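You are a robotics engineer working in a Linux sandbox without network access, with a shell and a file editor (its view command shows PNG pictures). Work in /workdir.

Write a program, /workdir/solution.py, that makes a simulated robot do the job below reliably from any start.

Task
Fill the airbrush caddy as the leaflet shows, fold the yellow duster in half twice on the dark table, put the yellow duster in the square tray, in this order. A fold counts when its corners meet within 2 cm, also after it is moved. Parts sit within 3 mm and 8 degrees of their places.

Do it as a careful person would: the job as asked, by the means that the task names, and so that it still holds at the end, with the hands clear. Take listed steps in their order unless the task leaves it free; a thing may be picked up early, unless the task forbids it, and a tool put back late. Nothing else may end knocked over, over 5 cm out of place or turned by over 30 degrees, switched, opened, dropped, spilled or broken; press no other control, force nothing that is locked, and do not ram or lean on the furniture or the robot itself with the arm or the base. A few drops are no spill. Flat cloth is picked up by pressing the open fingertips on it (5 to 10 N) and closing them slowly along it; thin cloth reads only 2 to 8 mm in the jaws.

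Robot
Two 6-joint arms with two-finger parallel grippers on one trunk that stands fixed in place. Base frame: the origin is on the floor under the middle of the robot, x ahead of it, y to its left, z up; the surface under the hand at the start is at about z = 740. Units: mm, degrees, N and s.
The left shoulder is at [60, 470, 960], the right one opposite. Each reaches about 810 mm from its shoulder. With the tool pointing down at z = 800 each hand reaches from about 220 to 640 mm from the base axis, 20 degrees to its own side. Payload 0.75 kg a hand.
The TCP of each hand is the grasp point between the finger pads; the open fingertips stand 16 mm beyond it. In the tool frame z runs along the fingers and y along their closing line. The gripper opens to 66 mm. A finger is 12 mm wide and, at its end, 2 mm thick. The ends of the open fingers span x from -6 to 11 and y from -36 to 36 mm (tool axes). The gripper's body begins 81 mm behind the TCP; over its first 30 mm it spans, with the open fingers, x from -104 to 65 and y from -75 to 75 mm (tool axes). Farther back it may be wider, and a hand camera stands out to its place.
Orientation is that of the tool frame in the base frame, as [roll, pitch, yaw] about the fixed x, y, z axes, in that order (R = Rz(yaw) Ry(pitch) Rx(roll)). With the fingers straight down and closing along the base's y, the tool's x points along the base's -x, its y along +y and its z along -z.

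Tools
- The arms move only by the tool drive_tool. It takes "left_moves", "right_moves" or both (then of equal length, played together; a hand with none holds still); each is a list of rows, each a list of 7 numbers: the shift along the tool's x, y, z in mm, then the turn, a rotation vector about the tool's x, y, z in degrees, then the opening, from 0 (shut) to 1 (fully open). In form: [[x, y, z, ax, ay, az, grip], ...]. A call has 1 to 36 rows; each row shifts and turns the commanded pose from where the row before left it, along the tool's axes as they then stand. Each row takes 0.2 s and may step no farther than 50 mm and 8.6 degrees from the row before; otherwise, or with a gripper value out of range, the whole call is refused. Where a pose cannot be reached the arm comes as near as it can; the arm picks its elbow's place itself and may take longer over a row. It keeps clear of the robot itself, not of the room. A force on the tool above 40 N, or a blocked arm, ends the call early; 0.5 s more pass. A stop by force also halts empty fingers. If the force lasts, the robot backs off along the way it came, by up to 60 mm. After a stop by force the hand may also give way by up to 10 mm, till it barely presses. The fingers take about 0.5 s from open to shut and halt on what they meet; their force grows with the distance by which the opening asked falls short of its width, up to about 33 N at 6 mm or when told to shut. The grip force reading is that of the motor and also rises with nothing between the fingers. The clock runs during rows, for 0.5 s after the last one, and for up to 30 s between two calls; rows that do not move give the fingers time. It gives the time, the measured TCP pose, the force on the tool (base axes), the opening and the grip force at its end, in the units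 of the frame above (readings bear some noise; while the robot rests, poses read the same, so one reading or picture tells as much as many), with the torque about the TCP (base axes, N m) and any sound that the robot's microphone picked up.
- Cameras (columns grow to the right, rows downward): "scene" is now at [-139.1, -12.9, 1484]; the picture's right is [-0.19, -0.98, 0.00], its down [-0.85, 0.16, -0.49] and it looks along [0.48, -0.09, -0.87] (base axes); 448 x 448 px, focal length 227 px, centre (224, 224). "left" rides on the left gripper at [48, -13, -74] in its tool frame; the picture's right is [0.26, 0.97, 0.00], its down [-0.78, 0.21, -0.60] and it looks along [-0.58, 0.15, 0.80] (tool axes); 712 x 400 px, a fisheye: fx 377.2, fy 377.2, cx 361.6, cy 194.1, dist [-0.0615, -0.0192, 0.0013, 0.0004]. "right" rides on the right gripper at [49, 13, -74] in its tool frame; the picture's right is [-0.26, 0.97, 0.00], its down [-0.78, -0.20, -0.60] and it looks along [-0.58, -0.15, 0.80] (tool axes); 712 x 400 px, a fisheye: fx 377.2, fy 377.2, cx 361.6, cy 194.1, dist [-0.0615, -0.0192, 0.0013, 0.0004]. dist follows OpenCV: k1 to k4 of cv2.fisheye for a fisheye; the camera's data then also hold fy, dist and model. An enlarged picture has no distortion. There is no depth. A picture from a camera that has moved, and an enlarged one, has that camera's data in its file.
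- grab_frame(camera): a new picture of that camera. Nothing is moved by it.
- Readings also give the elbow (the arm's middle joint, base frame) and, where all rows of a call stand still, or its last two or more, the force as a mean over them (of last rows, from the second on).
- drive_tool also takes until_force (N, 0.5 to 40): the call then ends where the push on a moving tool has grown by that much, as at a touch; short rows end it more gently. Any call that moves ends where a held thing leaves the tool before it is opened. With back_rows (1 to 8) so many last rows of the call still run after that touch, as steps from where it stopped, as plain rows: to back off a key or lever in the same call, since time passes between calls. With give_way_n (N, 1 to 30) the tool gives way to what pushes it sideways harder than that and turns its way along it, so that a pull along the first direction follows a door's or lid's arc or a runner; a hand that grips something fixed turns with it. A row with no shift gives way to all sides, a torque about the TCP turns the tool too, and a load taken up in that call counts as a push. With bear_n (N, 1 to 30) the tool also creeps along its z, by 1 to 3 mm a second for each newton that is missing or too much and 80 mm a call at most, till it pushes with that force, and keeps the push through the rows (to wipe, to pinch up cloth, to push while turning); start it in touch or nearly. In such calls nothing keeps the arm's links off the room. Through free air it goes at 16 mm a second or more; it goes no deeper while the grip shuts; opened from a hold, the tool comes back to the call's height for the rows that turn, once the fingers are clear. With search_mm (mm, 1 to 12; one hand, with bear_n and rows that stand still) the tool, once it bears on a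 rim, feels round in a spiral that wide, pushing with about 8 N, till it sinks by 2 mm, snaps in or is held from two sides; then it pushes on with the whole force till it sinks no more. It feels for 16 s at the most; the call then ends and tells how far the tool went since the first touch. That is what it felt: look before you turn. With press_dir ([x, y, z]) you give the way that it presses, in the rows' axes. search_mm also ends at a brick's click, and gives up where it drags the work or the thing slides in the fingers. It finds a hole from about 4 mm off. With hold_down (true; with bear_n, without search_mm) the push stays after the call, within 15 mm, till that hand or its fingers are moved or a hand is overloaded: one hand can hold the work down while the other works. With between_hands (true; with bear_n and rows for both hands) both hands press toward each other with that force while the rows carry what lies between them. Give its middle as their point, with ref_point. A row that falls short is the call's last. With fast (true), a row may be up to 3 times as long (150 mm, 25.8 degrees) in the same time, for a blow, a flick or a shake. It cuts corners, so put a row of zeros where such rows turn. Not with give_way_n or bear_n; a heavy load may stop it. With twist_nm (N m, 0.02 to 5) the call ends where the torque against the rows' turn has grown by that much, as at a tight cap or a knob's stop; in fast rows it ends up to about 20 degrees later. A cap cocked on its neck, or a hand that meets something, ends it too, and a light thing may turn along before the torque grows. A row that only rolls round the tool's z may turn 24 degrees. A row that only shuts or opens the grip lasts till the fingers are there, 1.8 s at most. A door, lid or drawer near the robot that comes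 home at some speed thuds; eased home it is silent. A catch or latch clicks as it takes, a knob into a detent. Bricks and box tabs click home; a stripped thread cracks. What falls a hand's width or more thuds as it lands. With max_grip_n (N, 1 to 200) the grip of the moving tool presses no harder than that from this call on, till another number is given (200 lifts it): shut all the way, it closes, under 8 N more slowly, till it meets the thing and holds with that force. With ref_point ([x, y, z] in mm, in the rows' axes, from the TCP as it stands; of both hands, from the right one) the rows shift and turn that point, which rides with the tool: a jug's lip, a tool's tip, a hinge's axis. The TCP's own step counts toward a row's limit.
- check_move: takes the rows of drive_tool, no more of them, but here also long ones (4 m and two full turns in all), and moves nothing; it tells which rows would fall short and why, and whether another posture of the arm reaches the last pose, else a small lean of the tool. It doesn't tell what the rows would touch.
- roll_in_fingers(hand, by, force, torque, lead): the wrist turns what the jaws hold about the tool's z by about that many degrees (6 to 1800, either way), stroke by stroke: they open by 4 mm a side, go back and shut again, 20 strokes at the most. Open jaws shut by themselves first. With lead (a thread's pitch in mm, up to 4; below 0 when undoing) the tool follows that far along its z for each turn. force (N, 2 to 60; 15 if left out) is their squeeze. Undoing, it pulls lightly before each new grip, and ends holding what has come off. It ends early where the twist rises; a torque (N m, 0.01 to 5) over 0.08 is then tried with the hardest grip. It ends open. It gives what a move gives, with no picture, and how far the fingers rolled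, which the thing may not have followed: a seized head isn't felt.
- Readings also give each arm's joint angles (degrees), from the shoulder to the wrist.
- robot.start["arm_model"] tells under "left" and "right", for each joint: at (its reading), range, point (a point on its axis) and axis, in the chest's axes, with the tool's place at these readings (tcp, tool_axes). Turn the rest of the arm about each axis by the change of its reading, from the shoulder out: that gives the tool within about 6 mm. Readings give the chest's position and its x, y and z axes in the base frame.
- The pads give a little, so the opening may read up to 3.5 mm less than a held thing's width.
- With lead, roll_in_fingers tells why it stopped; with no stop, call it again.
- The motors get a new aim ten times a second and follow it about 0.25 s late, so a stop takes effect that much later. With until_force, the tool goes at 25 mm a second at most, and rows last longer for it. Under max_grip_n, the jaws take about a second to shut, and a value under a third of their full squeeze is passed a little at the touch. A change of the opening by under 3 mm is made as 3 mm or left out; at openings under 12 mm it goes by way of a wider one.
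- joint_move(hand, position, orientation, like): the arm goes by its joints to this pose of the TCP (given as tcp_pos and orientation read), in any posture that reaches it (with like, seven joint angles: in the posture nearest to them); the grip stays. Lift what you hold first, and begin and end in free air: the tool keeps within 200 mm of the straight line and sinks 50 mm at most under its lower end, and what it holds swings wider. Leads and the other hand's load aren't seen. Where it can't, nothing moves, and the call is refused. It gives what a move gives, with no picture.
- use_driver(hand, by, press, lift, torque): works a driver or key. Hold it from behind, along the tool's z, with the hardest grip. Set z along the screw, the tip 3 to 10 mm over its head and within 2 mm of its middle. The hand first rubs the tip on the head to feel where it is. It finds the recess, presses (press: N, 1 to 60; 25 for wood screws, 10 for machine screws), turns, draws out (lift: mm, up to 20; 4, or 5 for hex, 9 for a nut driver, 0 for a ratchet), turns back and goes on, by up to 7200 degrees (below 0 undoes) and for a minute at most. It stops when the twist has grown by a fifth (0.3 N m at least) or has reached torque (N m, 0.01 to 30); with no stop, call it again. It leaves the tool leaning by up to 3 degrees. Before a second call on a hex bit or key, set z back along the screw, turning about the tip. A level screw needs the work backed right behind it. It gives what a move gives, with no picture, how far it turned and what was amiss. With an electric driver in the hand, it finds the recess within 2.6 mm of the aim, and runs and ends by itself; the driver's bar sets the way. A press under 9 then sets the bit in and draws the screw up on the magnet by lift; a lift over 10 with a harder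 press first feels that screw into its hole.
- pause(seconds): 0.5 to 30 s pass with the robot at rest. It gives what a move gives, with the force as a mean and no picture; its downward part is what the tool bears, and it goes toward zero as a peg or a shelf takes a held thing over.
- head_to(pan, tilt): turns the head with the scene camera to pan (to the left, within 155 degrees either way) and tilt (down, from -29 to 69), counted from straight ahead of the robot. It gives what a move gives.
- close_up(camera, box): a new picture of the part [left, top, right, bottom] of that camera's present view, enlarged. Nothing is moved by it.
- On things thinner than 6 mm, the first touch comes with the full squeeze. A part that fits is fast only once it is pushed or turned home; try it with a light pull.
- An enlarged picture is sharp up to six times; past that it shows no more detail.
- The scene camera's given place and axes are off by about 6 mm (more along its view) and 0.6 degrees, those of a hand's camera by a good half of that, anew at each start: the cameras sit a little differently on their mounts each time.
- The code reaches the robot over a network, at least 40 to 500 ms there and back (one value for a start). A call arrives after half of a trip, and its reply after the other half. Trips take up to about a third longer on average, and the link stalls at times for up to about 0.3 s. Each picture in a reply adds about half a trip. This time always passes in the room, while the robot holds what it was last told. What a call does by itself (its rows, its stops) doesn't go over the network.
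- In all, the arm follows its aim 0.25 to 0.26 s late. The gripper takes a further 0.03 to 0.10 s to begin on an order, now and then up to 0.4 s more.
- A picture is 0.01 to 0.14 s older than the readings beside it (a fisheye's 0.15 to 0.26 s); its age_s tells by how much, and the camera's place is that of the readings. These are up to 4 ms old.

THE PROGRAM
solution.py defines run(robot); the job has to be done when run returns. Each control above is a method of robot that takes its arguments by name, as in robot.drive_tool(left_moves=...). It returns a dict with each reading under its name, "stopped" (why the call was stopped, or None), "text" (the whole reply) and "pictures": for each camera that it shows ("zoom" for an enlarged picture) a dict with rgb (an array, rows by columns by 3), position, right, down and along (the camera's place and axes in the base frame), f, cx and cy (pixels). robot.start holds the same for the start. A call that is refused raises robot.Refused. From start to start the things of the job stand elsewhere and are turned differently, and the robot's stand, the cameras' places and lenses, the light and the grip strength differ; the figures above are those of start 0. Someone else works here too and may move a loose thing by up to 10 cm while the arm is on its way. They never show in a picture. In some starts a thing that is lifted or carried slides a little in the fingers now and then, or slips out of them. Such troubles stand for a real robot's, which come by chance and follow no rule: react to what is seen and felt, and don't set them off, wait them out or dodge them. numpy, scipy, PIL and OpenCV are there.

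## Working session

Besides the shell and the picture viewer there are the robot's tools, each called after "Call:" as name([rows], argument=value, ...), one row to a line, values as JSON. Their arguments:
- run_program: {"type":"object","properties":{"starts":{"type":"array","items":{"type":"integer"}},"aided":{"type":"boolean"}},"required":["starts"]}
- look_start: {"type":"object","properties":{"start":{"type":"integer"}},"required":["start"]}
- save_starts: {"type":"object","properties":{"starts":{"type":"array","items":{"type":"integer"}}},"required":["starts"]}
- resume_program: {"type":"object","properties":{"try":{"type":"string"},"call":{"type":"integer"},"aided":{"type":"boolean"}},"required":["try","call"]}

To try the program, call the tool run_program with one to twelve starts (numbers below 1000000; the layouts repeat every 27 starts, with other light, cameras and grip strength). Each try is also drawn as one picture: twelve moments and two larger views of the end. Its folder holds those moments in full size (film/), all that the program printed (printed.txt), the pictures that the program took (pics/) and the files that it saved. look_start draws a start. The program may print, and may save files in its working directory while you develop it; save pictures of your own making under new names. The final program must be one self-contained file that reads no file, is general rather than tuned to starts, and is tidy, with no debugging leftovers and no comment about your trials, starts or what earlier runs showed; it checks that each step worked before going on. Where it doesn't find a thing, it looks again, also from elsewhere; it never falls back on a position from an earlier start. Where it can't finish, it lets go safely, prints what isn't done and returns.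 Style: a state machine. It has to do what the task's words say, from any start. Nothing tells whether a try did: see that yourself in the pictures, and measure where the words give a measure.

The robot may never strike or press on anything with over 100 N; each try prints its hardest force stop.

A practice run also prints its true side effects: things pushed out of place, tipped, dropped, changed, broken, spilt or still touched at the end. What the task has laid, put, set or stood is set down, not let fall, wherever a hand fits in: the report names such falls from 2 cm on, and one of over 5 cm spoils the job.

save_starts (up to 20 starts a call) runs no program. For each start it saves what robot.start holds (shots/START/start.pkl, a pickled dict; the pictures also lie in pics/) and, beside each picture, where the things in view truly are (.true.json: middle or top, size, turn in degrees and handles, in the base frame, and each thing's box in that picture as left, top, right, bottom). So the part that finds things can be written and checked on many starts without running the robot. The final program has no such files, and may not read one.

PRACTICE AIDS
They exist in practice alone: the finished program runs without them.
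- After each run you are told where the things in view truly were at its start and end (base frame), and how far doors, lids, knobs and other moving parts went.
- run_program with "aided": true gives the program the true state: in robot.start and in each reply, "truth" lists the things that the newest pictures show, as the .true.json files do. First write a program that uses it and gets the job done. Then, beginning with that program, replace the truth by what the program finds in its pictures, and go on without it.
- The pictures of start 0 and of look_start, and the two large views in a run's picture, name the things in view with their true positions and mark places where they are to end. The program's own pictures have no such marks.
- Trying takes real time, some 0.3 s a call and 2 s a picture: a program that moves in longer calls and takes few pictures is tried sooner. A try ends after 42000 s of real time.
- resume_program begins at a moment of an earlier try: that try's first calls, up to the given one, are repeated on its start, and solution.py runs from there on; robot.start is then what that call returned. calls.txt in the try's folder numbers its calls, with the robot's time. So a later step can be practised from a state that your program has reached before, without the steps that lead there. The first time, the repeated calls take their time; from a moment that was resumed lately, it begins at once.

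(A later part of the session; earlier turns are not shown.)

```bash
cd /workdir; cat src/70_cloth.py; cat dev/drv/c11.py
```

```text
# ------------------------------------------------------ handling the duster

TIP = np.array([3.5, 0, Fingers.TIP])       # the middle of the fingertips
P = dict(force=3, gap=(0, 5, 5, 0, 5), shift=0.5, rise=((0, 0), (1.2, 0), (3, 6), (0, 0), (6, 0)), most=14, opening=(0, 35, 37, 0, 44), inset=(0, 13, 18, 0, 0), lead=(0, 14, 27, 0, 0), beyond=(0, -4, 3, 0, 0), stretch=4, drop=9, push=0, room=36, tow=42, cameras=1, stow=1)  # dev
def judged(under): return under  # dev
def probe(*a): pass  # dev
record, seen, _job, _stage = probe, probe, [0], ['']  # dev


def tips_at(rotation, point):
    """Tool poses that have the fingertips at a point, for a rotation or a stack of them."""
    T = np.tile(np.eye(4), rotation.shape[:-2] + (1, 1))
    T[..., :3, :3], T[..., :3, 3] = rotation, point - rotation @ TIP
    return T


def tips(arm):
    return carry(arm.T, TIP)


def at_height(points, height):
    """Points moved to a height over the table."""
    return points * (1, 1, 0) + Z * (TABLE_Z + height)


class Pinch:
    """One or two hands that hold an edge of the duster. Their fingers close along `ahead`, the way that the
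    edge faces; `sides` tells for each hand whether its camera is to the left (1) or to the right (-1) of that.
    Points are rows, one for each hand."""
    LEANS = np.arange(-48, 49, 4.0)

    def __init__(self, world, sides, ahead, leans, layers, cameras=1):
        self.world, self.arms, self.sides, self.ahead = world, list(sides), np.array(list(sides.values())), ahead
        self.attitudes, self.leans, self.layers, self.cameras = None, np.array(leans, float), layers, cameras
        self.opening, self.rise, self.inset, self.gap = P['opening'][layers], P['rise'][layers], P['inset'][layers], P['gap'][layers]
        self.tilt = np.arctan2(self.rise[0], self.opening) / RAD
        self.tab = self.opening - self.gap - 4      # how much of the cloth is in the fingers
        self.onward = Z * 35        # how much farther the hands have to be able to go from a stance

    @property
    def across(self):
        return np.cross(Z, self.ahead)

    @property
    def outward(self):
        return np.outer(self.sides, self.across)

    @property
    def poses(self):
        return np.array([arm.T for arm in self.arms])

    @property
    def points(self):
        return np.array([tips(arm) for arm in self.arms])

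    def reverse(self):
        """Call the opposite direction ahead."""
        self.ahead, self.attitudes, self.sides, self.leans = -self.ahead, -self.attitudes, -self.sides, -self.leans

    def stance(self, points, tilt=0, play=20):
        """Tool poses with the fingertips at the points: in reach, clear of each other and near to the last ones.
        They may lean sideways, and differ by about `play` from the wished tilt, which puts the wrist ahead."""
        attitudes = np.array(list(itertools.product(self.LEANS, self.LEANS if play else [tilt])))
        rotations = turn(Z * bearing(self.ahead)) @ hinge(Y, attitudes[:, 1]) @ hinge(X, attitudes[:, 0])
        ranked = []
        for index, (arm, point) in enumerate(zip(self.arms, points)):
            poses = tips_at(rotations @ pointing(-90 * self.sides[index] * self.cameras), point)
            cost = (((attitudes - (self.leans[index], tilt)) / (12, play or 1)) ** 2).sum(1)
            cost += posture_cost(arm, poses) + posture_cost(arm, shifted(poses, self.onward))
            if self.attitudes is not None:
                cost += (((attitudes - self.attitudes[index]) / 20) ** 2).sum(1)
            order, cloud = np.argsort(cost)[:min(150, np.isfinite(cost).sum())], hand_cloud(arm, max(arm.opening, 10))
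            if len(order):
                gap = self.world.clearance(shifted(poses[order], Z * 6), cloud, off_walls=8)
                cost[order] += np.maximum(8 - gap, 0) ** 2 / 8
                order = order[gap > 2.5]
            ranked.append([(cost[k], attitudes[k], poses[k], carry(poses[k], cloud)) for k in order])
        for choice in sorted(itertools.product(*ranked), key=lambda choice: sum(option[0] for option in choice))[:3000]:
            _, attitudes, poses, clouds = zip(*choice)
            if len(clouds) == 1 or cKDTree(clouds[0]).query(clouds[1], distance_upper_bound=22)[0].min() > 22:
                self.attitudes = np.array(attitudes)
                return np.array(poses)
        raise Trouble('the hands do not reach the duster')

    def through(self, stances, pace=0.4, opening=None, free=True):
        """Take the hands through stances, without a halt between them."""
        tip = pose(position=TIP)
        ways = np.array([self.poses, *stances]).swapaxes(0, 1) @ tip
        twists = np.array([list(map(twist_between, way, way[1:])) for way in ways])
        marks = np.r_[0, np.cumsum(np.maximum(norm(twists[..., :3]) / 45, norm(twists[..., 3:]) / 8).max(0) + 0.01)]
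        shares = np.interp(eased(int(2 + 1.5 * marks[-1] / pace)) * marks[-1], marks, np.arange(len(marks)))
        legs = np.minimum(shares.astype(int), len(stances) - 1)
        drive({arm: arm.route(np.array([twisted(way[leg], twist[leg] * (share - leg)) for leg, share in zip(legs, shares)]) @ inverse(tip))
               for arm, way, twist in zip(self.arms, ways, twists)}, opening, free)
        note('through', self.attitudes.ravel(), *[np.r_[tips(arm) - way[-1, :3, 3], arm.opening] for arm, way in zip(self.arms, ways)])  # dev

    def way_to(self, start, end, turned=0, play=20):
        """Stances from one set of points to another, whose line and the fingers turn by an angle on the way."""
        count = int(max(norm(end - start).max() / 45, abs(turned) / 12)) + 1
        stances, spokes = [], start - start.mean(0)
        rest = end - start.mean(0) - spokes @ turn(Z * turned).T
        for share in np.arange(1, count + 1) / count:
            self.ahead = turn(Z * turned / count) @ self.ahead
            stances.append(self.stance(start.mean(0) + spokes @ turn(Z * turned * share).T + rest * share, play=play))
        return stances

    def go(self, *waypoints, turned=0, play=20, pace=0.4):
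        """Take the fingertips through sets of points; on the last leg they turn by an angle."""
        stops = [self.points, *waypoints]
        self.through([stance for start, end in zip(stops, waypoints)
                      for stance in self.way_to(start, end, turned * (end is waypoints[-1]), play)], pace)
        self.check_hold()

    def settle(self, points, within=2):
        settle(dict(zip(self.arms, points)), TIP, within, 2, 1)

    def check_hold(self):
        if min(arm.opening for arm in self.arms) < 0.4:
            raise Trouble('the duster is not in the fingers')

    def standing(self, T, point, opening, finger=1):
        """A tool pose, shifted so that the fingertip ahead (1) or behind (-1) stands with its inner edge at a point."""
        side = finger * np.sign(T[:3, 1] @ self.ahead)
        T = tips_at(T[:3, :3], point - T[:3, 1] * side * opening / 2)
        sole = carry(T, [(x, side * (opening / 2 + y), Fingers.TIP) for x in (-2, 9) for y in (0, 2)])
        return shifted(T, Z * (point[2] - sole[:, 2].min()))

    def footing(self, edges):
        """Tool poses with the open fingers astride points of the edge, the one ahead just outside of it."""
        middles = at_height(edges + self.ahead * (self.gap - self.opening / 2), 2 + self.opening / 2 * np.sin(self.tilt * RAD))
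        return np.array([self.standing(T, at_height(edge + self.ahead * self.gap, 0), self.opening)
                         for T, edge in zip(self.stance(middles, self.tilt, 0), edges)])

    def edge_seen(self, arm, edge, outward):
        """Where exactly to take the edge, as the hand camera sees it."""
        edge = at_height(edge, self.layers)
        view = arm.look(frame_at(edge, 40))
        before = edge  # dev
        if self.inset:
            edge = cloth_corner(view, edge + outward * self.inset, self.ahead + outward) - outward * self.inset
        offsets = cloth_rim(view, edge) - edge
        beyond = (offsets @ self.ahead)[abs(offsets @ outward) < 9].max(initial=-99)
        mark(view, 'edge', [before, edge, edge + self.ahead * beyond]); note('edge', arm.name, edge + self.ahead * beyond - before)  # dev
        if abs(beyond) > 30:
            raise Trouble("the duster's edge is not where it was seen")
        return edge + self.ahead * beyond

    def take(self, points):
        """Pinch the edge at points, or just inside of them where they are corners, and lift it a little."""
        edges = points - self.outward * self.inset
        footing = self.footing(edges)
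        for arm, T in zip(self.arms, shifted(footing, self.outward * 14 - footing[:, :3, 2] * 40)):
            travel(self.world, arm, T, arm.WIDEST)
        edges = np.array([self.edge_seen(*each) for each in zip(self.arms, edges, self.outward)])
        over = shifted(self.footing(edges), Z * (8 + self.layers))
        self.through([shifted(over, Z)], 0.3, self.opening)
        for arm, T in zip(self.arms, over):
            arm.settle(T, TIP, tries=0)
        self.settle((over @ np.r_[TIP, 1])[:, :3], 1.2)
        self.leans, self.span = self.attitudes[:, 0], norm(edges[0] - edges[-1])
        probe('before', self.arms[:1], dict(edges=edges))  # dev
        self.scoop(at_height(edges + self.ahead * self.gap, 2 * (self.gap < 0)))
        self.through([shifted(self.poses, Z * 20)], 0.15, 0, False)
        probe('held', self.arms)  # dev
        self.onward = Z * 5
        self.check_hold()

    def left_behind(self, arm, outward):
        """The share of yellow on the table under a raised corner."""
        patch = at_height(tips(arm) + [self.ahead * ahead + outward * out for ahead in range(0, 15, 2) for out in range(-6, 11, 2)], 2)
        view = arm.look(frame_at(patch.mean(0), 45))
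        mark(view, 'under', patch[[0, 8, -9, -1]])  # dev
        return Colours(sample(view.sharp, view.project(patch)) / View.EDGE_WEIGHTS - view.balance).yellowness.mean()

    def pressing(self, arm, poses):
        return arm.route(np.array(poses)) + arm.spring(-Z * P['force'], poses[-1])

    def scoop(self, starts):
        """Press the fingertips down and close them slowly; the one ahead goes the whole way and raises the edge."""
        widths = np.r_[np.linspace(self.opening, 0, int(self.opening / 3.3) + 1), 0, 0]
        tilts = np.clip(np.arctan2(np.interp(widths, (12, self.opening), self.rise[::-1]), np.maximum(widths, 1)) / RAD, self.tilt, max(P['most'], self.tilt)) - self.tilt
        poses = {}
        for arm, start in zip(self.arms, starts):
            # The hand tilts as it shuts, so that both fingertips stay down, as far as the wrist does not come straight.
            for most in np.linspace(tilts[-1], 0, 6):
                poses[arm] = [self.standing(pose(turn(self.across * min(tilt, most))) @ arm.T, start - self.ahead * (self.opening - max(width, 3)), width)
                              for width, tilt in zip(widths, tilts)]
                if arm.calibration.joints(np.array(poses[arm]))[:, 4].min() > 12:
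                    break
            note('tilts', self.tilt, most, arm.calibration.joints(np.array(poses[arm]))[[0, -1]].round().ravel())  # dev
        row = 0
        for _ in range(3):
            drive({arm: np.vstack([arm.route(straight(arm.T, poses[arm][row], count=3)), self.pressing(arm, poses[arm][row:row + 1])])
                   for arm in self.arms}, free=False, max_grip_n=200)
            note('press', *[np.r_[tips(arm) - carry(poses[arm][row], TIP), arm.read('wrist_force')] for arm in self.arms])  # dev
            if not drive({arm: self.pressing(arm, poses[arm][row + 1:]) for arm in self.arms}, widths[row + 1:], False, True):
                break
            row = min(np.argmax(widths < min(arm.opening for arm in self.arms) + 1), len(widths) - 2)
        note('closed', *[np.r_[tips(arm) - carry(poses[arm][-1], TIP), arm.read('wrist_force'), arm.opening, arm.read('grasp_force')] for arm in self.arms])  # dev

    def over(self, corners, short, height):
        """Where the fingertips are when the held corners are a little short of others, with the edge just taut."""
        points = at_height(corners - self.outward * self.inset - self.ahead * (self.tab + short) + X * P['shift'] * (self.layers == 1), height)
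        return points.mean(0) + unit(points - points.mean(0)) * (self.span + P['stretch']) / 2

    def corners_seen(self, corners, within):
        """The corners that lie ahead, as far as the hand cameras see them near to where they were thought to be."""
        corners = at_height(corners, self.layers)
        for index, (arm, outward) in enumerate(zip(self.arms, self.outward)):
            view = arm.look(frame_at(corners[index], 45))
            before = corners[index].copy()  # dev
            with suppress(Trouble):
                corner = cloth_corner(view, corners[index], self.ahead + outward)
                if norm(corner - corners[index]) < within:
                    corners[index] = corner
            mark(view, 'corner', [before, corners[index]]); note('corner', arm.name, corners[index], corners[index] - before)  # dev
        return corners

    def lay_on(self, corners, radius):
        """Bring the held corners down on the ones that lie ahead, let go and smooth them.
        The layers do not slide on each other: where the corners end is decided as the fold closes."""
        thickness, lead = 4 * self.layers, P['lead'][self.layers]
        corners = self.corners_seen(corners, 60)
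        self.go(self.over(corners, radius - self.tab, radius - self.tab + 2), self.over(corners, 90 - lead, thickness + 85), play=12, pace=0.3)
        corners = self.corners_seen(corners, 40)
        if self.layers == 1:
            self.ahead = unit(np.cross(self.sides @ corners, Z))
        self.onward = self.ahead * 24 + Z * 10
        for height in (66, 40):
            goals = self.over(corners, height - lead, thickness + height)
            self.go(goals, play=8, pace=0.12)
            if height > 50:
                self.settle(goals)
            probe(f'at {height}', self.arms[:1], dict(corners=corners, goals=goals))  # dev
        corners = self.corners_seen(corners, 8)
        higher = P['drop'] - 9 + 0.4 * np.maximum(-self.attitudes[:, 1:], 0)
        goals = self.over(corners, -P['beyond'][self.layers], thickness + 9) + higher * (Z - 0.25 * self.ahead)
        self.go(goals + Z * 3 - self.ahead * 2, play=8, pace=0.15)
        self.settle(goals)
        probe('laid', self.arms, dict(corners=corners, goals=goals))  # dev
        self.let_go()
        self.flatten(corners)
        self.leave()

    def flatten(self, corners):
        """Push over the kink that the fingers have left in the edge, and press it down."""
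        for inset in self.inset + np.array([2, 12, 22]):
            spots = at_height(corners - self.outward * inset, 4 * self.layers + 2)
            with suppress(Trouble):
                *way, ends = [self.stance(spots - self.ahead * back + Z * up, play=10) for back, up in ((26, 26), (26, 15), (18, 6), (5, 0))]
                break
        else:
            return
        self.through(way[:1], 0.3, 0)
        self.through(way[1:2], 0.2)
        self.settle((way[1] @ np.r_[TIP, 1])[:, :3], 3)
        drive({arm: np.vstack([arm.route(np.concatenate([straight(arm.T, near, count=3), straight(near, end, count=3)])),
                               self.pressing(arm, [shifted(end, -Z * 2)] * 3)])
               for arm, near, end in zip(self.arms, way[2], ends)}, free=False)
        note('pressed', *[np.r_[tips(arm) - carry(end, TIP), arm.read('wrist_force')] for arm, end in zip(self.arms, ends)])  # dev
        probe('stroked', self.arms)  # dev
        self.through([shifted(self.poses, Z * 25)], 0.2, free=False)
        probe('smoothed', self.arms)  # dev

    def let_go(self):
        """Open the finger ahead, so that the edge falls that way."""
        widths = np.linspace(8, 44, 5)
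        ways = [np.array([shifted(T, (Z * abs(T[2, 1]) + self.ahead) * (width - 4) / 2 + self.ahead * P['push'] * max(width - 17, 0) / 27)
                          for width in widths]) for T in self.poses]
        drive({arm: arm.route(way) for arm, way in zip(self.arms, ways)}, widths, False)
        self.onward = Z * 5
        self.through([shifted(self.poses, Z * 18)], 0.2)
        probe('opened', self.arms)  # dev

    def slide(self, start, shift):
        """Press the shut fingers on the cloth and draw it over the table."""
        (arm,), (T,) = self.arms, self.stance(at_height(start, 2 * self.layers)[None])
        travel(self.world, arm, shifted(T, Z * 30), 0)
        arm.move(shifted(T, Z * 6), pace=0.3)
        arm.follow(np.vstack([arm.route(straight(arm.T, T, count=2)), self.pressing(arm, [T, *straight(T, shifted(T, shift), 0.15)])]), free=False)
        self.through([shifted(self.poses, Z * 30)], 0.2, free=False)

    def leave(self):
        up = self.points + Z * 30
        aside = up + Z * 30 + [Y * 70 * arm.side for arm in self.arms]
        self.through(self.way_to(self.points, up, play=8) + self.way_to(up, aside, play=8))


def fold_once(world, left, right):
    """Take the duster up by its near edge, turn it, lay half of it down and the other half on that."""
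    near_right, far_right, far_left, near_left = world.duster.corners
    span = (near_right + near_left - far_right - far_left) / 2
    length, width = norm(span), norm(near_left - near_right)
    x = max(world.table_edge + 12 + width / 2, 422)
    lowest, highest = world.tray.middle[1] + 105 + (P['room'] if x < 480 else 12) + length / 4, world.board_edge - 18 - length / 4
    middle = np.array([x, np.clip(-110, lowest, highest), 0])
    pinch = Pinch(world, {left: -1, right: 1}, unit(span), (20, 4), 1)
    pinch.take(np.array([near_left, near_right]))

    hang = length - pinch.tab
    spokes, edge = np.outer((-1, 1), X) * pinch.span / 2, middle + Y * length / 4
    start, turned = pinch.points, wrap(-90 - bearing(pinch.ahead))
    high = at_height(edge + Y * np.clip(world.board_edge - edge[1], 15, 45), hang + 17)
    pinch.go(at_height(start, 110), high - X * 40 + spokes @ turn(-Z * turned).T, high + spokes, turned=turned)
    probe('turned')  # dev
    pinch.go(at_height(edge - Y * 35 + spokes, hang - 15), at_height(edge - Y * (length / 2 + 8) + spokes, length / 2 - 18), pace=0.3)
    pinch.reverse()
    probe('half down', (), dict(edge=edge))  # dev
    pinch.lay_on(at_height(edge + pinch.outward * width / 2, 1), length / 2)


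def fold_again(world, left, right):
    """Turn the near end of the halved duster over onto its far end."""
    near_right, far_right, far_left, near_left = world.duster.corners
    span = (near_right + near_left - far_right - far_left) / 2
    pinch = Pinch(world, {left: -1, right: 1}, unit(span), (24, -12) if P['cameras'] < 0 else (28, -20), 2, P['cameras'])
    pinch.take(np.array([near_left, near_right]))
    pinch.go(at_height(pinch.points, 55), play=8, pace=0.25)
    under = pinch.left_behind(left, pinch.outward[0])
    note('under', under); probe('taken'); probe('taken', pinch.arms); under = judged(under)  # dev
    if under > 0.5:
        pinch.go(at_height(pinch.points + pinch.ahead * 6, 14), play=8, pace=0.25)
        pinch.let_go()
        pinch.leave()
        raise Trouble('only one layer is in the fingers')
    pinch.reverse()
    back = np.clip(pinch.points[:, 0].mean() - max(world.table_edge - 5, 300), 0, 60)
    pinch.go(at_height(pinch.points - pinch.ahead * back, norm(span) / 2 - 18), pace=0.3)
    probe('risen')  # dev
    pinch.lay_on(np.array([far_left, far_right]) - pinch.ahead * (55 + back), norm(span) / 2)


def stow(world, left, right):
    """Take the folded duster by a fold and draw it into the tray."""
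    tray, (near_right, far_right, far_left, near_left) = world.tray, world.duster.corners
    span = (near_right + far_right - far_left - near_left) / 2
    pinch = Pinch(world, {right: -1}, unit(span), (0,), 4)
    edge = world.duster.edge_near((near_right + far_right) / 2, pinch.ahead)
    room = tray.distance(at_height(edge, 15)[None])[0]
    note('room', room)  # dev
    if room < 28:
        return pinch.slide(world.duster.middle - pinch.ahead * 35, pinch.ahead * (room - 40))
    pinch.take(edge[None])
    turned = (bearing(tray.T[:3, 0]) - bearing(span) + 45) % 90 - 45
    ahead = turn(Z * turned) @ pinch.ahead
    goal = at_height(tray.middle + ahead * (norm(span) / 2 - pinch.tab + 4), Tray.FLOOR + 16)[None]
    pinch.go(at_height(pinch.points, P['tow']), at_height(goal - ahead * 40, P['tow']), turned=turned, pace=0.3)
    probe('over tray')  # dev
    pinch.go(goal, play=12, pace=0.25)
    probe('laid', pinch.arms)  # dev
    pinch.let_go()
    pinch.leave()

def mark(view, tag, points):
    im = view.rgb.copy()
    for k, (u, v) in enumerate(view.project(np.array(points))): cv2.circle(im, (int(np.clip(u, -99, 9999)), int(np.clip(v, -99, 9999))), 5, [(0, 255, 255), (255, 0, 255), (255, 0, 0), (255, 0, 0)][k], 2)
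    dump(im, f'{_stage[0]} {tag}')
def probe(tag, arms=(), extra=None):
    job = _job[0]; tag = f'{_stage[0]} {tag}'
    if not arms: dump(job.head.glance(frame_at(at_height(np.mean([tips(a) for a in job.arms if not a.parked] or [job.world.duster.middle], 0), 60), 170)).rgb, tag)
    for arm in arms: dump(arm.look(frame_at(at_height(tips(arm), 5), 50)).rgb, tag)
    record(job, tag, extra)
def record(job, tag, extra=None):
    tell(_last[0], tag); d = truth_things(_last[0]).get('yellow duster')
    with open('et.pkl', 'ab') as f: pickle.dump(dict(tag=tag, c=d and np.array(d['own_corners']) + getattr(job, 'offset', 0), top=d and d.get('top_z'), tips=np.array([tips(a) for a in job.arms]), T=[a.T for a in job.arms], jaws=[a.opening for a in job.arms], P=dict(P), extra=extra), f)
def seen(job, view):
    d = job.world.duster; tag = {0: 'flat', 1: 'half', 2: 'quarter', None: 'rumpled'}[d.folds]
    if norm(d.middle - job.world.tray.middle) < 80: tag = 'stowed'
    t = truth_things(_last[0]).get('yellow duster')
    if d.folds == 0 and t: job.offset = (d.corners.mean(0) - np.mean(t['own_corners'], 0)) * (1, 1, 0)
    pickle.dump(dict(rgb=view.rgb, f=view.f, centre=view.centre, T=view.T, balance=view.balance), open(f"{tag}_{_state['calls']}.pkl", 'wb'))
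    note('cloth', tag, d.corners[:, :2].ravel(), d.size, d.area, d.whole, 'tray', job.world.tray.middle); record(job, tag); wall(tag)
    dump(job.head.glance(frame_at(d.middle, 150)).rgb, tag); _stage[0] = str((d.folds or 0) + 1)
def two(key, value, k=2):
    v = list(P[key]); v[k] = value; P[key] = tuple(v)
def on_duster(job):
    d = job.world and job.world.duster
    if not d: return []
    hull = cv2.convexHull(np.float32(d.outline[:, :2]))
    return [n for n, p in job.world.parts.items() if cv2.pointPolygonTest(hull, tuple(map(float, p.middle[:2])), True) > -38]
_t0 = time.time(); _n = [0, 0]
Job.review0 = Job.review
Job.review = lambda self: self.review0() if _n[1] else self.see_duster
def _waiting(self):
    late = time.time() - _t0 > _n[1] * 60
    return [n for n in self.PARTS if n not in self.placed and self.failures[n] < 4 and (not late or n in on_duster(self) or any(a.held and a.held.name == n for a in self.arms))]
Job.waiting = property(_waiting)
def run(robot):
    wall('start'); n = int(os.getcwd().split('start')[-1]) if 'start' in os.getcwd() else 0
    for k, v in variant(n).items(): two(k, v) if isinstance(P[k], tuple) and not isinstance(v, tuple) else P.update({k: v})
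    _n[:] = n, limit(n)
    if n >= 3000: Job.see_duster = lambda self: self.finish
    if not P['stow']: Job.stow = lambda self: self.finish
    note('P', str(variant(n))); job = _job[0] = Job(robot)
    quiet(lambda: job.run(job.survey)); wall('end')

def judged(under):
    job = _job[0]; t = truth_things(_last[0]).get('yellow duster')
    if not t: return under
    c = np.array(t['own_corners']); low = np.sort(c[:, 2])[-2] - tips(job.arms[0])[2]; note('JUDGED', under, low)
    return float(low < -16)
```

```bash
cd /workdir; cat src/80_job.py; cat dev/build.py; cat dev/drv/util.py
```

```text
# ----------------------------------------------------------------- the job

class Job:
    """The state machine. Each state is a method that gives the next state."""
    PARTS = ['airbrush', *KIT]
    WORK_AREA = [np.array([500, y, BOARD_Z]) for y in (130, -250, 480)]

    def __init__(self, robot):
        self.link = Link(robot)
        self.head, self.arms = Head(self.link), [Arm(self.link, name) for name in ('left', 'right')]
        self.world = self.planner = self.view = None
        self.placed, self.failures, self.undone = [], Counter(), []

    def run(self, state):
        while state is not None:
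            save_job(self, state.__name__)  # dev
            try:
                state = state()
            except Trouble as trouble:
                note('TROUBLE', state.__name__, trouble)  # dev
                state = self.after(trouble, state)
        if self.undone:
            print('Not done:', '; '.join(dict.fromkeys(self.undone)))

    @property
    def waiting(self):
        """The parts that still have to go in, in the leaflet's order."""
        return [name for name in self.PARTS if name not in self.placed and self.failures[name] < 7]

    def after(self, trouble, state):
        """Count a failure and choose the state that recovers from it."""
        if state == self.fill and self.waiting:
            self.failures[self.waiting[0]] += 1
            return self.free_hands
        self.failures[state.__name__] += 1
        if self.failures[state.__name__] < 5:
            return self.free_hands if self.waiting else self.free_duster
        self.undone.append(str(trouble))
        return None if state == self.finish else self.finish

    def alone(self, arm):
        """Get one arm ready to work, with the other out of its way."""
        for other in self.arms:
            if other is not arm:
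                park(self.world, other)
        if not arm.calibrated:
            calibrate(self.world, arm)
            if arm.side < 0 and self.world.duster is not None:
                calibrate_over_duster(self.world, arm)
        return arm

    def look_over(self, target):
        """A view of the scene camera with both hands out of it."""
        for arm in self.arms:
            park(self.world, arm)
        view = self.head.survey(target)
        balance(view, self.head.tones)
        return view

    def locate_caddy(self):
        for target in self.WORK_AREA:
            view = self.look_over(target)
            try:
                if self.world is not None and self.head.confirms(view, self.world):
                    return view
                caddy = self.head.level(view, find_caddy(view))
            except Trouble:
                continue
            if self.world is None:
                self.world = World(caddy)
                self.planner = Planner(self.world, self.arms)
            self.world.set_caddy(caddy)
            for name in self.placed:
                self.world.parts[name] = self.world.parts[name].at(self.world.place(name))
            reference = board_tones(view, self.world)
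            self.head.tones = view.balance = self.head.tones if reference is None else reference
            return view
        raise Trouble('the caddy is not found')

    def survey(self):
        """Find the caddy, the duster and every part that is not yet in its place."""
        view = self.locate_caddy()
        world = self.world
        try:
            world.duster = Cloth(view)
        except Trouble:
            world.duster = None
        loose = [name for name in self.PARTS if name not in self.placed]
        world.parts = {name: world.parts[name] for name in self.placed}
        for name in loose:
            part = Thing(name, shape_of(name), world.place(name))
            if self.failures[name] and merit_of(view, part, world.others() + [world.caddy]) > 0.85:
                world.parts[name] = part
        world.parts.update(Finder(view, world).find([name for name in loose if name not in world.parts]))
        return self.seek if self.missing() else self.fill

    def missing(self):
        """The parts that are not found, or only faintly after a faint match has proved wrong."""
        parts, misled = self.world.parts, [name for name, _ in self.world.disproved]
        return [name for name in self.waiting if name not in parts or (name in misled and parts[name].merit < 0.85)]

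    def seek(self):
        """Look for missing parts to both sides, then from above with a hand camera."""
        world, missing = self.world, self.missing()
        spots = carry(world.caddy.T, [(x, y, 0) for y in (0, -190, 190, -380) for x in (-190, -20)])
        for index, target in enumerate(self.WORK_AREA[1:] + list(spots)):
            if index < 2:
                view = self.look_over(target)
            else:
                arm = self.alone(self.arms[int(target[1] < -100)])
                hover(world, arm, target, 300)
                view = arm.look(frame_at(target, 130))
            for name, part in Finder(view, world).find(missing).items():
                if name not in world.parts or part.merit > world.parts[name].merit:
                    world.parts[name] = part
            missing = [name for name in missing if name not in world.parts or world.parts[name].merit < 0.8]
            if not missing:
                break
        return self.fill

    def fill(self):
        """Take the next part one move nearer to its place."""
        if not self.waiting:
            return self.review
        name, world = self.waiting[0], self.world
        if name not in world.parts:
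            raise Trouble(f'the {name} is not found')
        if not world.parts[name].plain or self.failures[name] >= 2:
            examine(world, self.alone(self.arms[int(world.parts[name].middle[1] < -120)]), name)
        move = self.planner.next_move(world.parts[name], self.failures[name])
        note('PLAN', name, move.arm.name, move.final, move.cost, move.width, move.pick[:3, 2], move.goal[:3, 3], move.arm.calibration.joints(move.pick), move.arm.calibration.joints(move.place))  # dev
        self.alone(move.arm)
        Handler(world, move).run()
        self.failures[name] += 0.5
        return self.recheck

    def tick_off(self, name):
        self.world.parts[name] = Thing(name, shape_of(name), self.world.place(name))
        self.placed.append(name)

    def recheck(self):
        """Tick the next part off if it was last seen in its place, or near it and a closer look shows it there."""
        for name in self.waiting[:1]:
            part = self.world.parts.get(name)
            note('RESULT', name, part and np.array(self.world.error(part)), part and part.plain)  # dev
            if part is not None and self.world.error(part)[0] < 6:
                if (part.plain and self.world.fits(part)) or is_seated(self.world, self.alone(self.arms[0]), name):
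                    self.tick_off(name)
        return self.fill

    def free_hands(self):
        """Put down what a hand still holds and draw it back."""
        for arm in self.arms:
            if arm.held is not None and arm.opening > 5:
                name = arm.held.name
                arm.move(clear_above(self.world, arm, arm.T, load_cloud(arm), least=5), pace=0.3, free=False)
                Handler(self.world, self.planner.rid(arm, self.failures[name] < 2.5 and not self.failures['free_hands'])).put()
            arm.held = None
            if not arm.parked and self.world is not None:
                withdraw(self.world, arm)
        self.failures['free_hands'] = 0
        if self.world is not None:
            self.recheck()
        return self.survey

    def review(self):
        """See that every part is still in its place, and give those that were left out a second round."""
        view, world = self.locate_caddy(), self.world
        self.failures['review'] += 1
        if self.failures['review'] > 2:
            return self.see_duster
        for name in list(self.placed):
            merit = merit_of(view, world.parts[name], world.others(name) + [world.caddy])
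            note('review', name, merit, np.array(world.parts[name].why))  # dev
            if merit < 0.72 and not is_seated(world, self.alone(self.arms[0]), name):
                self.placed.remove(name)
        for name in set(self.PARTS) - set(self.placed):
            self.failures[name] = min(self.failures[name], 3)
        return self.survey if self.waiting else self.see_duster

    def see_duster(self):
        """Find the duster and the tray, and tell by its outline what is to be done with it next."""
        world = self.world
        for shift in ((-130, -414, 0), (-130, -250, 0), (-100, -600, 0)):
            view = self.look_over(at_height(world.caddy.T[:3, 3] + shift, 0))
            try:
                world.duster = duster = Cloth(view)
                if world.tray is None or norm(duster.middle - world.tray.middle) > 90:
                    world.tray = find_tray(view)
            except Trouble:
                continue
            seen(self, view)  # dev
            if duster.whole:
                break
        else:
            raise Trouble('the duster and the tray are not seen')
        if norm(duster.middle - world.tray.middle) < 45:
            return self.finish
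        return {0: self.fold_once, 1: self.fold_again, 2: self.stow}.get(duster.folds, self.spread)

    def fold_once(self):
        for arm in self.arms[::-1]:
            if not arm.knows_duster:
                calibrate_over_duster(self.world, self.alone(arm))
        fold_once(self.world, *self.arms)
        return self.see_duster

    def fold_again(self):
        fold_again(self.world, *self.arms)
        return self.see_duster

    def stow(self):
        self.failures['stow'] += 1
        stow(self.world, *self.arms)
        return self.see_duster if self.failures['stow'] < 5 else self.finish

    def spread(self):
        self.undone.append('the duster is rumpled')
        return self.finish

    def free_duster(self):
        """Lower the duster where a hand still holds it, let go and draw back."""
        for arm in self.arms:
            if not arm.parked:
                if 0.4 < arm.opening < 15 and tips(arm)[2] > TABLE_Z + 30:
                    arm.move(shifted(arm.T, Z * (TABLE_Z + 26 - tips(arm)[2])), pace=0.3, free=False)
        for arm in self.arms:
            if not arm.parked:
                arm.set_opening(44)
                withdraw(self.world, arm)
        return self.see_duster

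    def finish(self):
        self.undone += [f'the {name} is not in the caddy' for name in self.PARTS if name not in self.placed]
        for arm in self.arms:
            if arm.held is None:
                park(self.world, arm)
        return None


def run(robot):
    job = Job(robot)
    job.run(job.survey)
import glob,sys,re
src=''.join(open(f).read() for f in sorted(glob.glob('/workdir/src/*.py')))
if len(sys.argv)>1:
    src+=open('/workdir/dev/hooks.py').read()+''.join(open(f'/workdir/dev/drv/{a}.py').read() for a in sys.argv[1:])
else:
    src=''.join(l for l in src.splitlines(True) if not l.rstrip().endswith('# dev'))
compile(src,'solution.py','exec'); open('/workdir/solution.py','w').write(src); print(len(src.splitlines()),'lines')

def dump(rgb, tag):
    _state['n'] += 1; os.makedirs('ov', exist_ok=True); name = f"{_state['calls']:03d}_{_state['n']:03d}"
    im = rgb[:, :, ::-1].copy(); cv2.putText(im, name + ' ' + tag, (5, 22), 0, .6, (0, 255, 0), 2); cv2.imwrite(f'ov/{name}_c_{tag.replace(" ", "_")}.jpg', im)
def tell(r, tag):
    d = truth_things(r).get('yellow duster')
    if d:
        c = np.array(d['own_corners'])
        note('TRUTH', tag, str(c.astype(int).tolist()), d.get('lies_open'), d.get('top_z'), 'pairs', norm(c[0] - c[3]), norm(c[1] - c[2]), 'all', norm(c[:, None] - c).max())
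def handsnap(arm, tag, points=None):
    v = arm.look(frame_at(carry(arm.T, (0, 0, 16)), 55) if points is None else points); dump(v.rgb, tag); return v
def cloth_look(job, tag):
    view = job.look_over(job.world.duster.middle - 100 * Y); tell(_last[0], tag)
    pickle.dump(dict(rgb=view.rgb, f=view.f, centre=view.centre, T=view.T, balance=view.balance), open(f'{tag}.pkl', 'wb'))
    job.world.duster = d = Cloth(view); note('cloth', d.corners[:, :2].ravel(), d.area, d.whole)
    dump(job.head.glance(frame_at(d.middle, 140)).rgb, tag); return view
_last = [None]; _job = [None]; _call2 = Link.call
def _keep(self, c, **k):
    _last[0] = r = _call2(self, c, **k); return r
Link.call = _keep
def snap(job, tag, half=160):
    dump(job.head.glance(frame_at((job.world.tray.middle if 'tray' in _state else job.world.duster.middle) + 40 * Z - 20 * X, half)).rgb, tag); tell(_last[0], tag)
def wall(tag): note('WALL', tag, time.strftime('%H:%M:%S'))
def clear_duster(robot):
    wall('start'); job = Job(robot); job.survey(); d = job.world.duster
    hull = cv2.convexHull(np.float32(d.outline[:, :2]))
    on = [n for n, p in job.world.parts.items() if cv2.pointPolygonTest(hull, tuple(map(float, p.middle[:2])), True) > -38]
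    note('ON', str(on))
    Job.waiting = property(lambda self: [n for n in self.PARTS if n in on and n not in self.placed and self.failures[n] < 4])
    job.run(job.fill); cloth_look(job, 'cleared')
    job.alone(job.arms[0]); calibrate_over_duster(job.world, job.arms[0], 2); job.alone(job.arms[1])
    return job

def quiet(f):
    import traceback
    try: f()
    except Exception as e: note('CRASH', traceback.format_exc()[-700:])
```

```bash
cd /workdir; python dev/build.py util c11 v; cp -r src dev/src_026
```

```text
2895 lines
```

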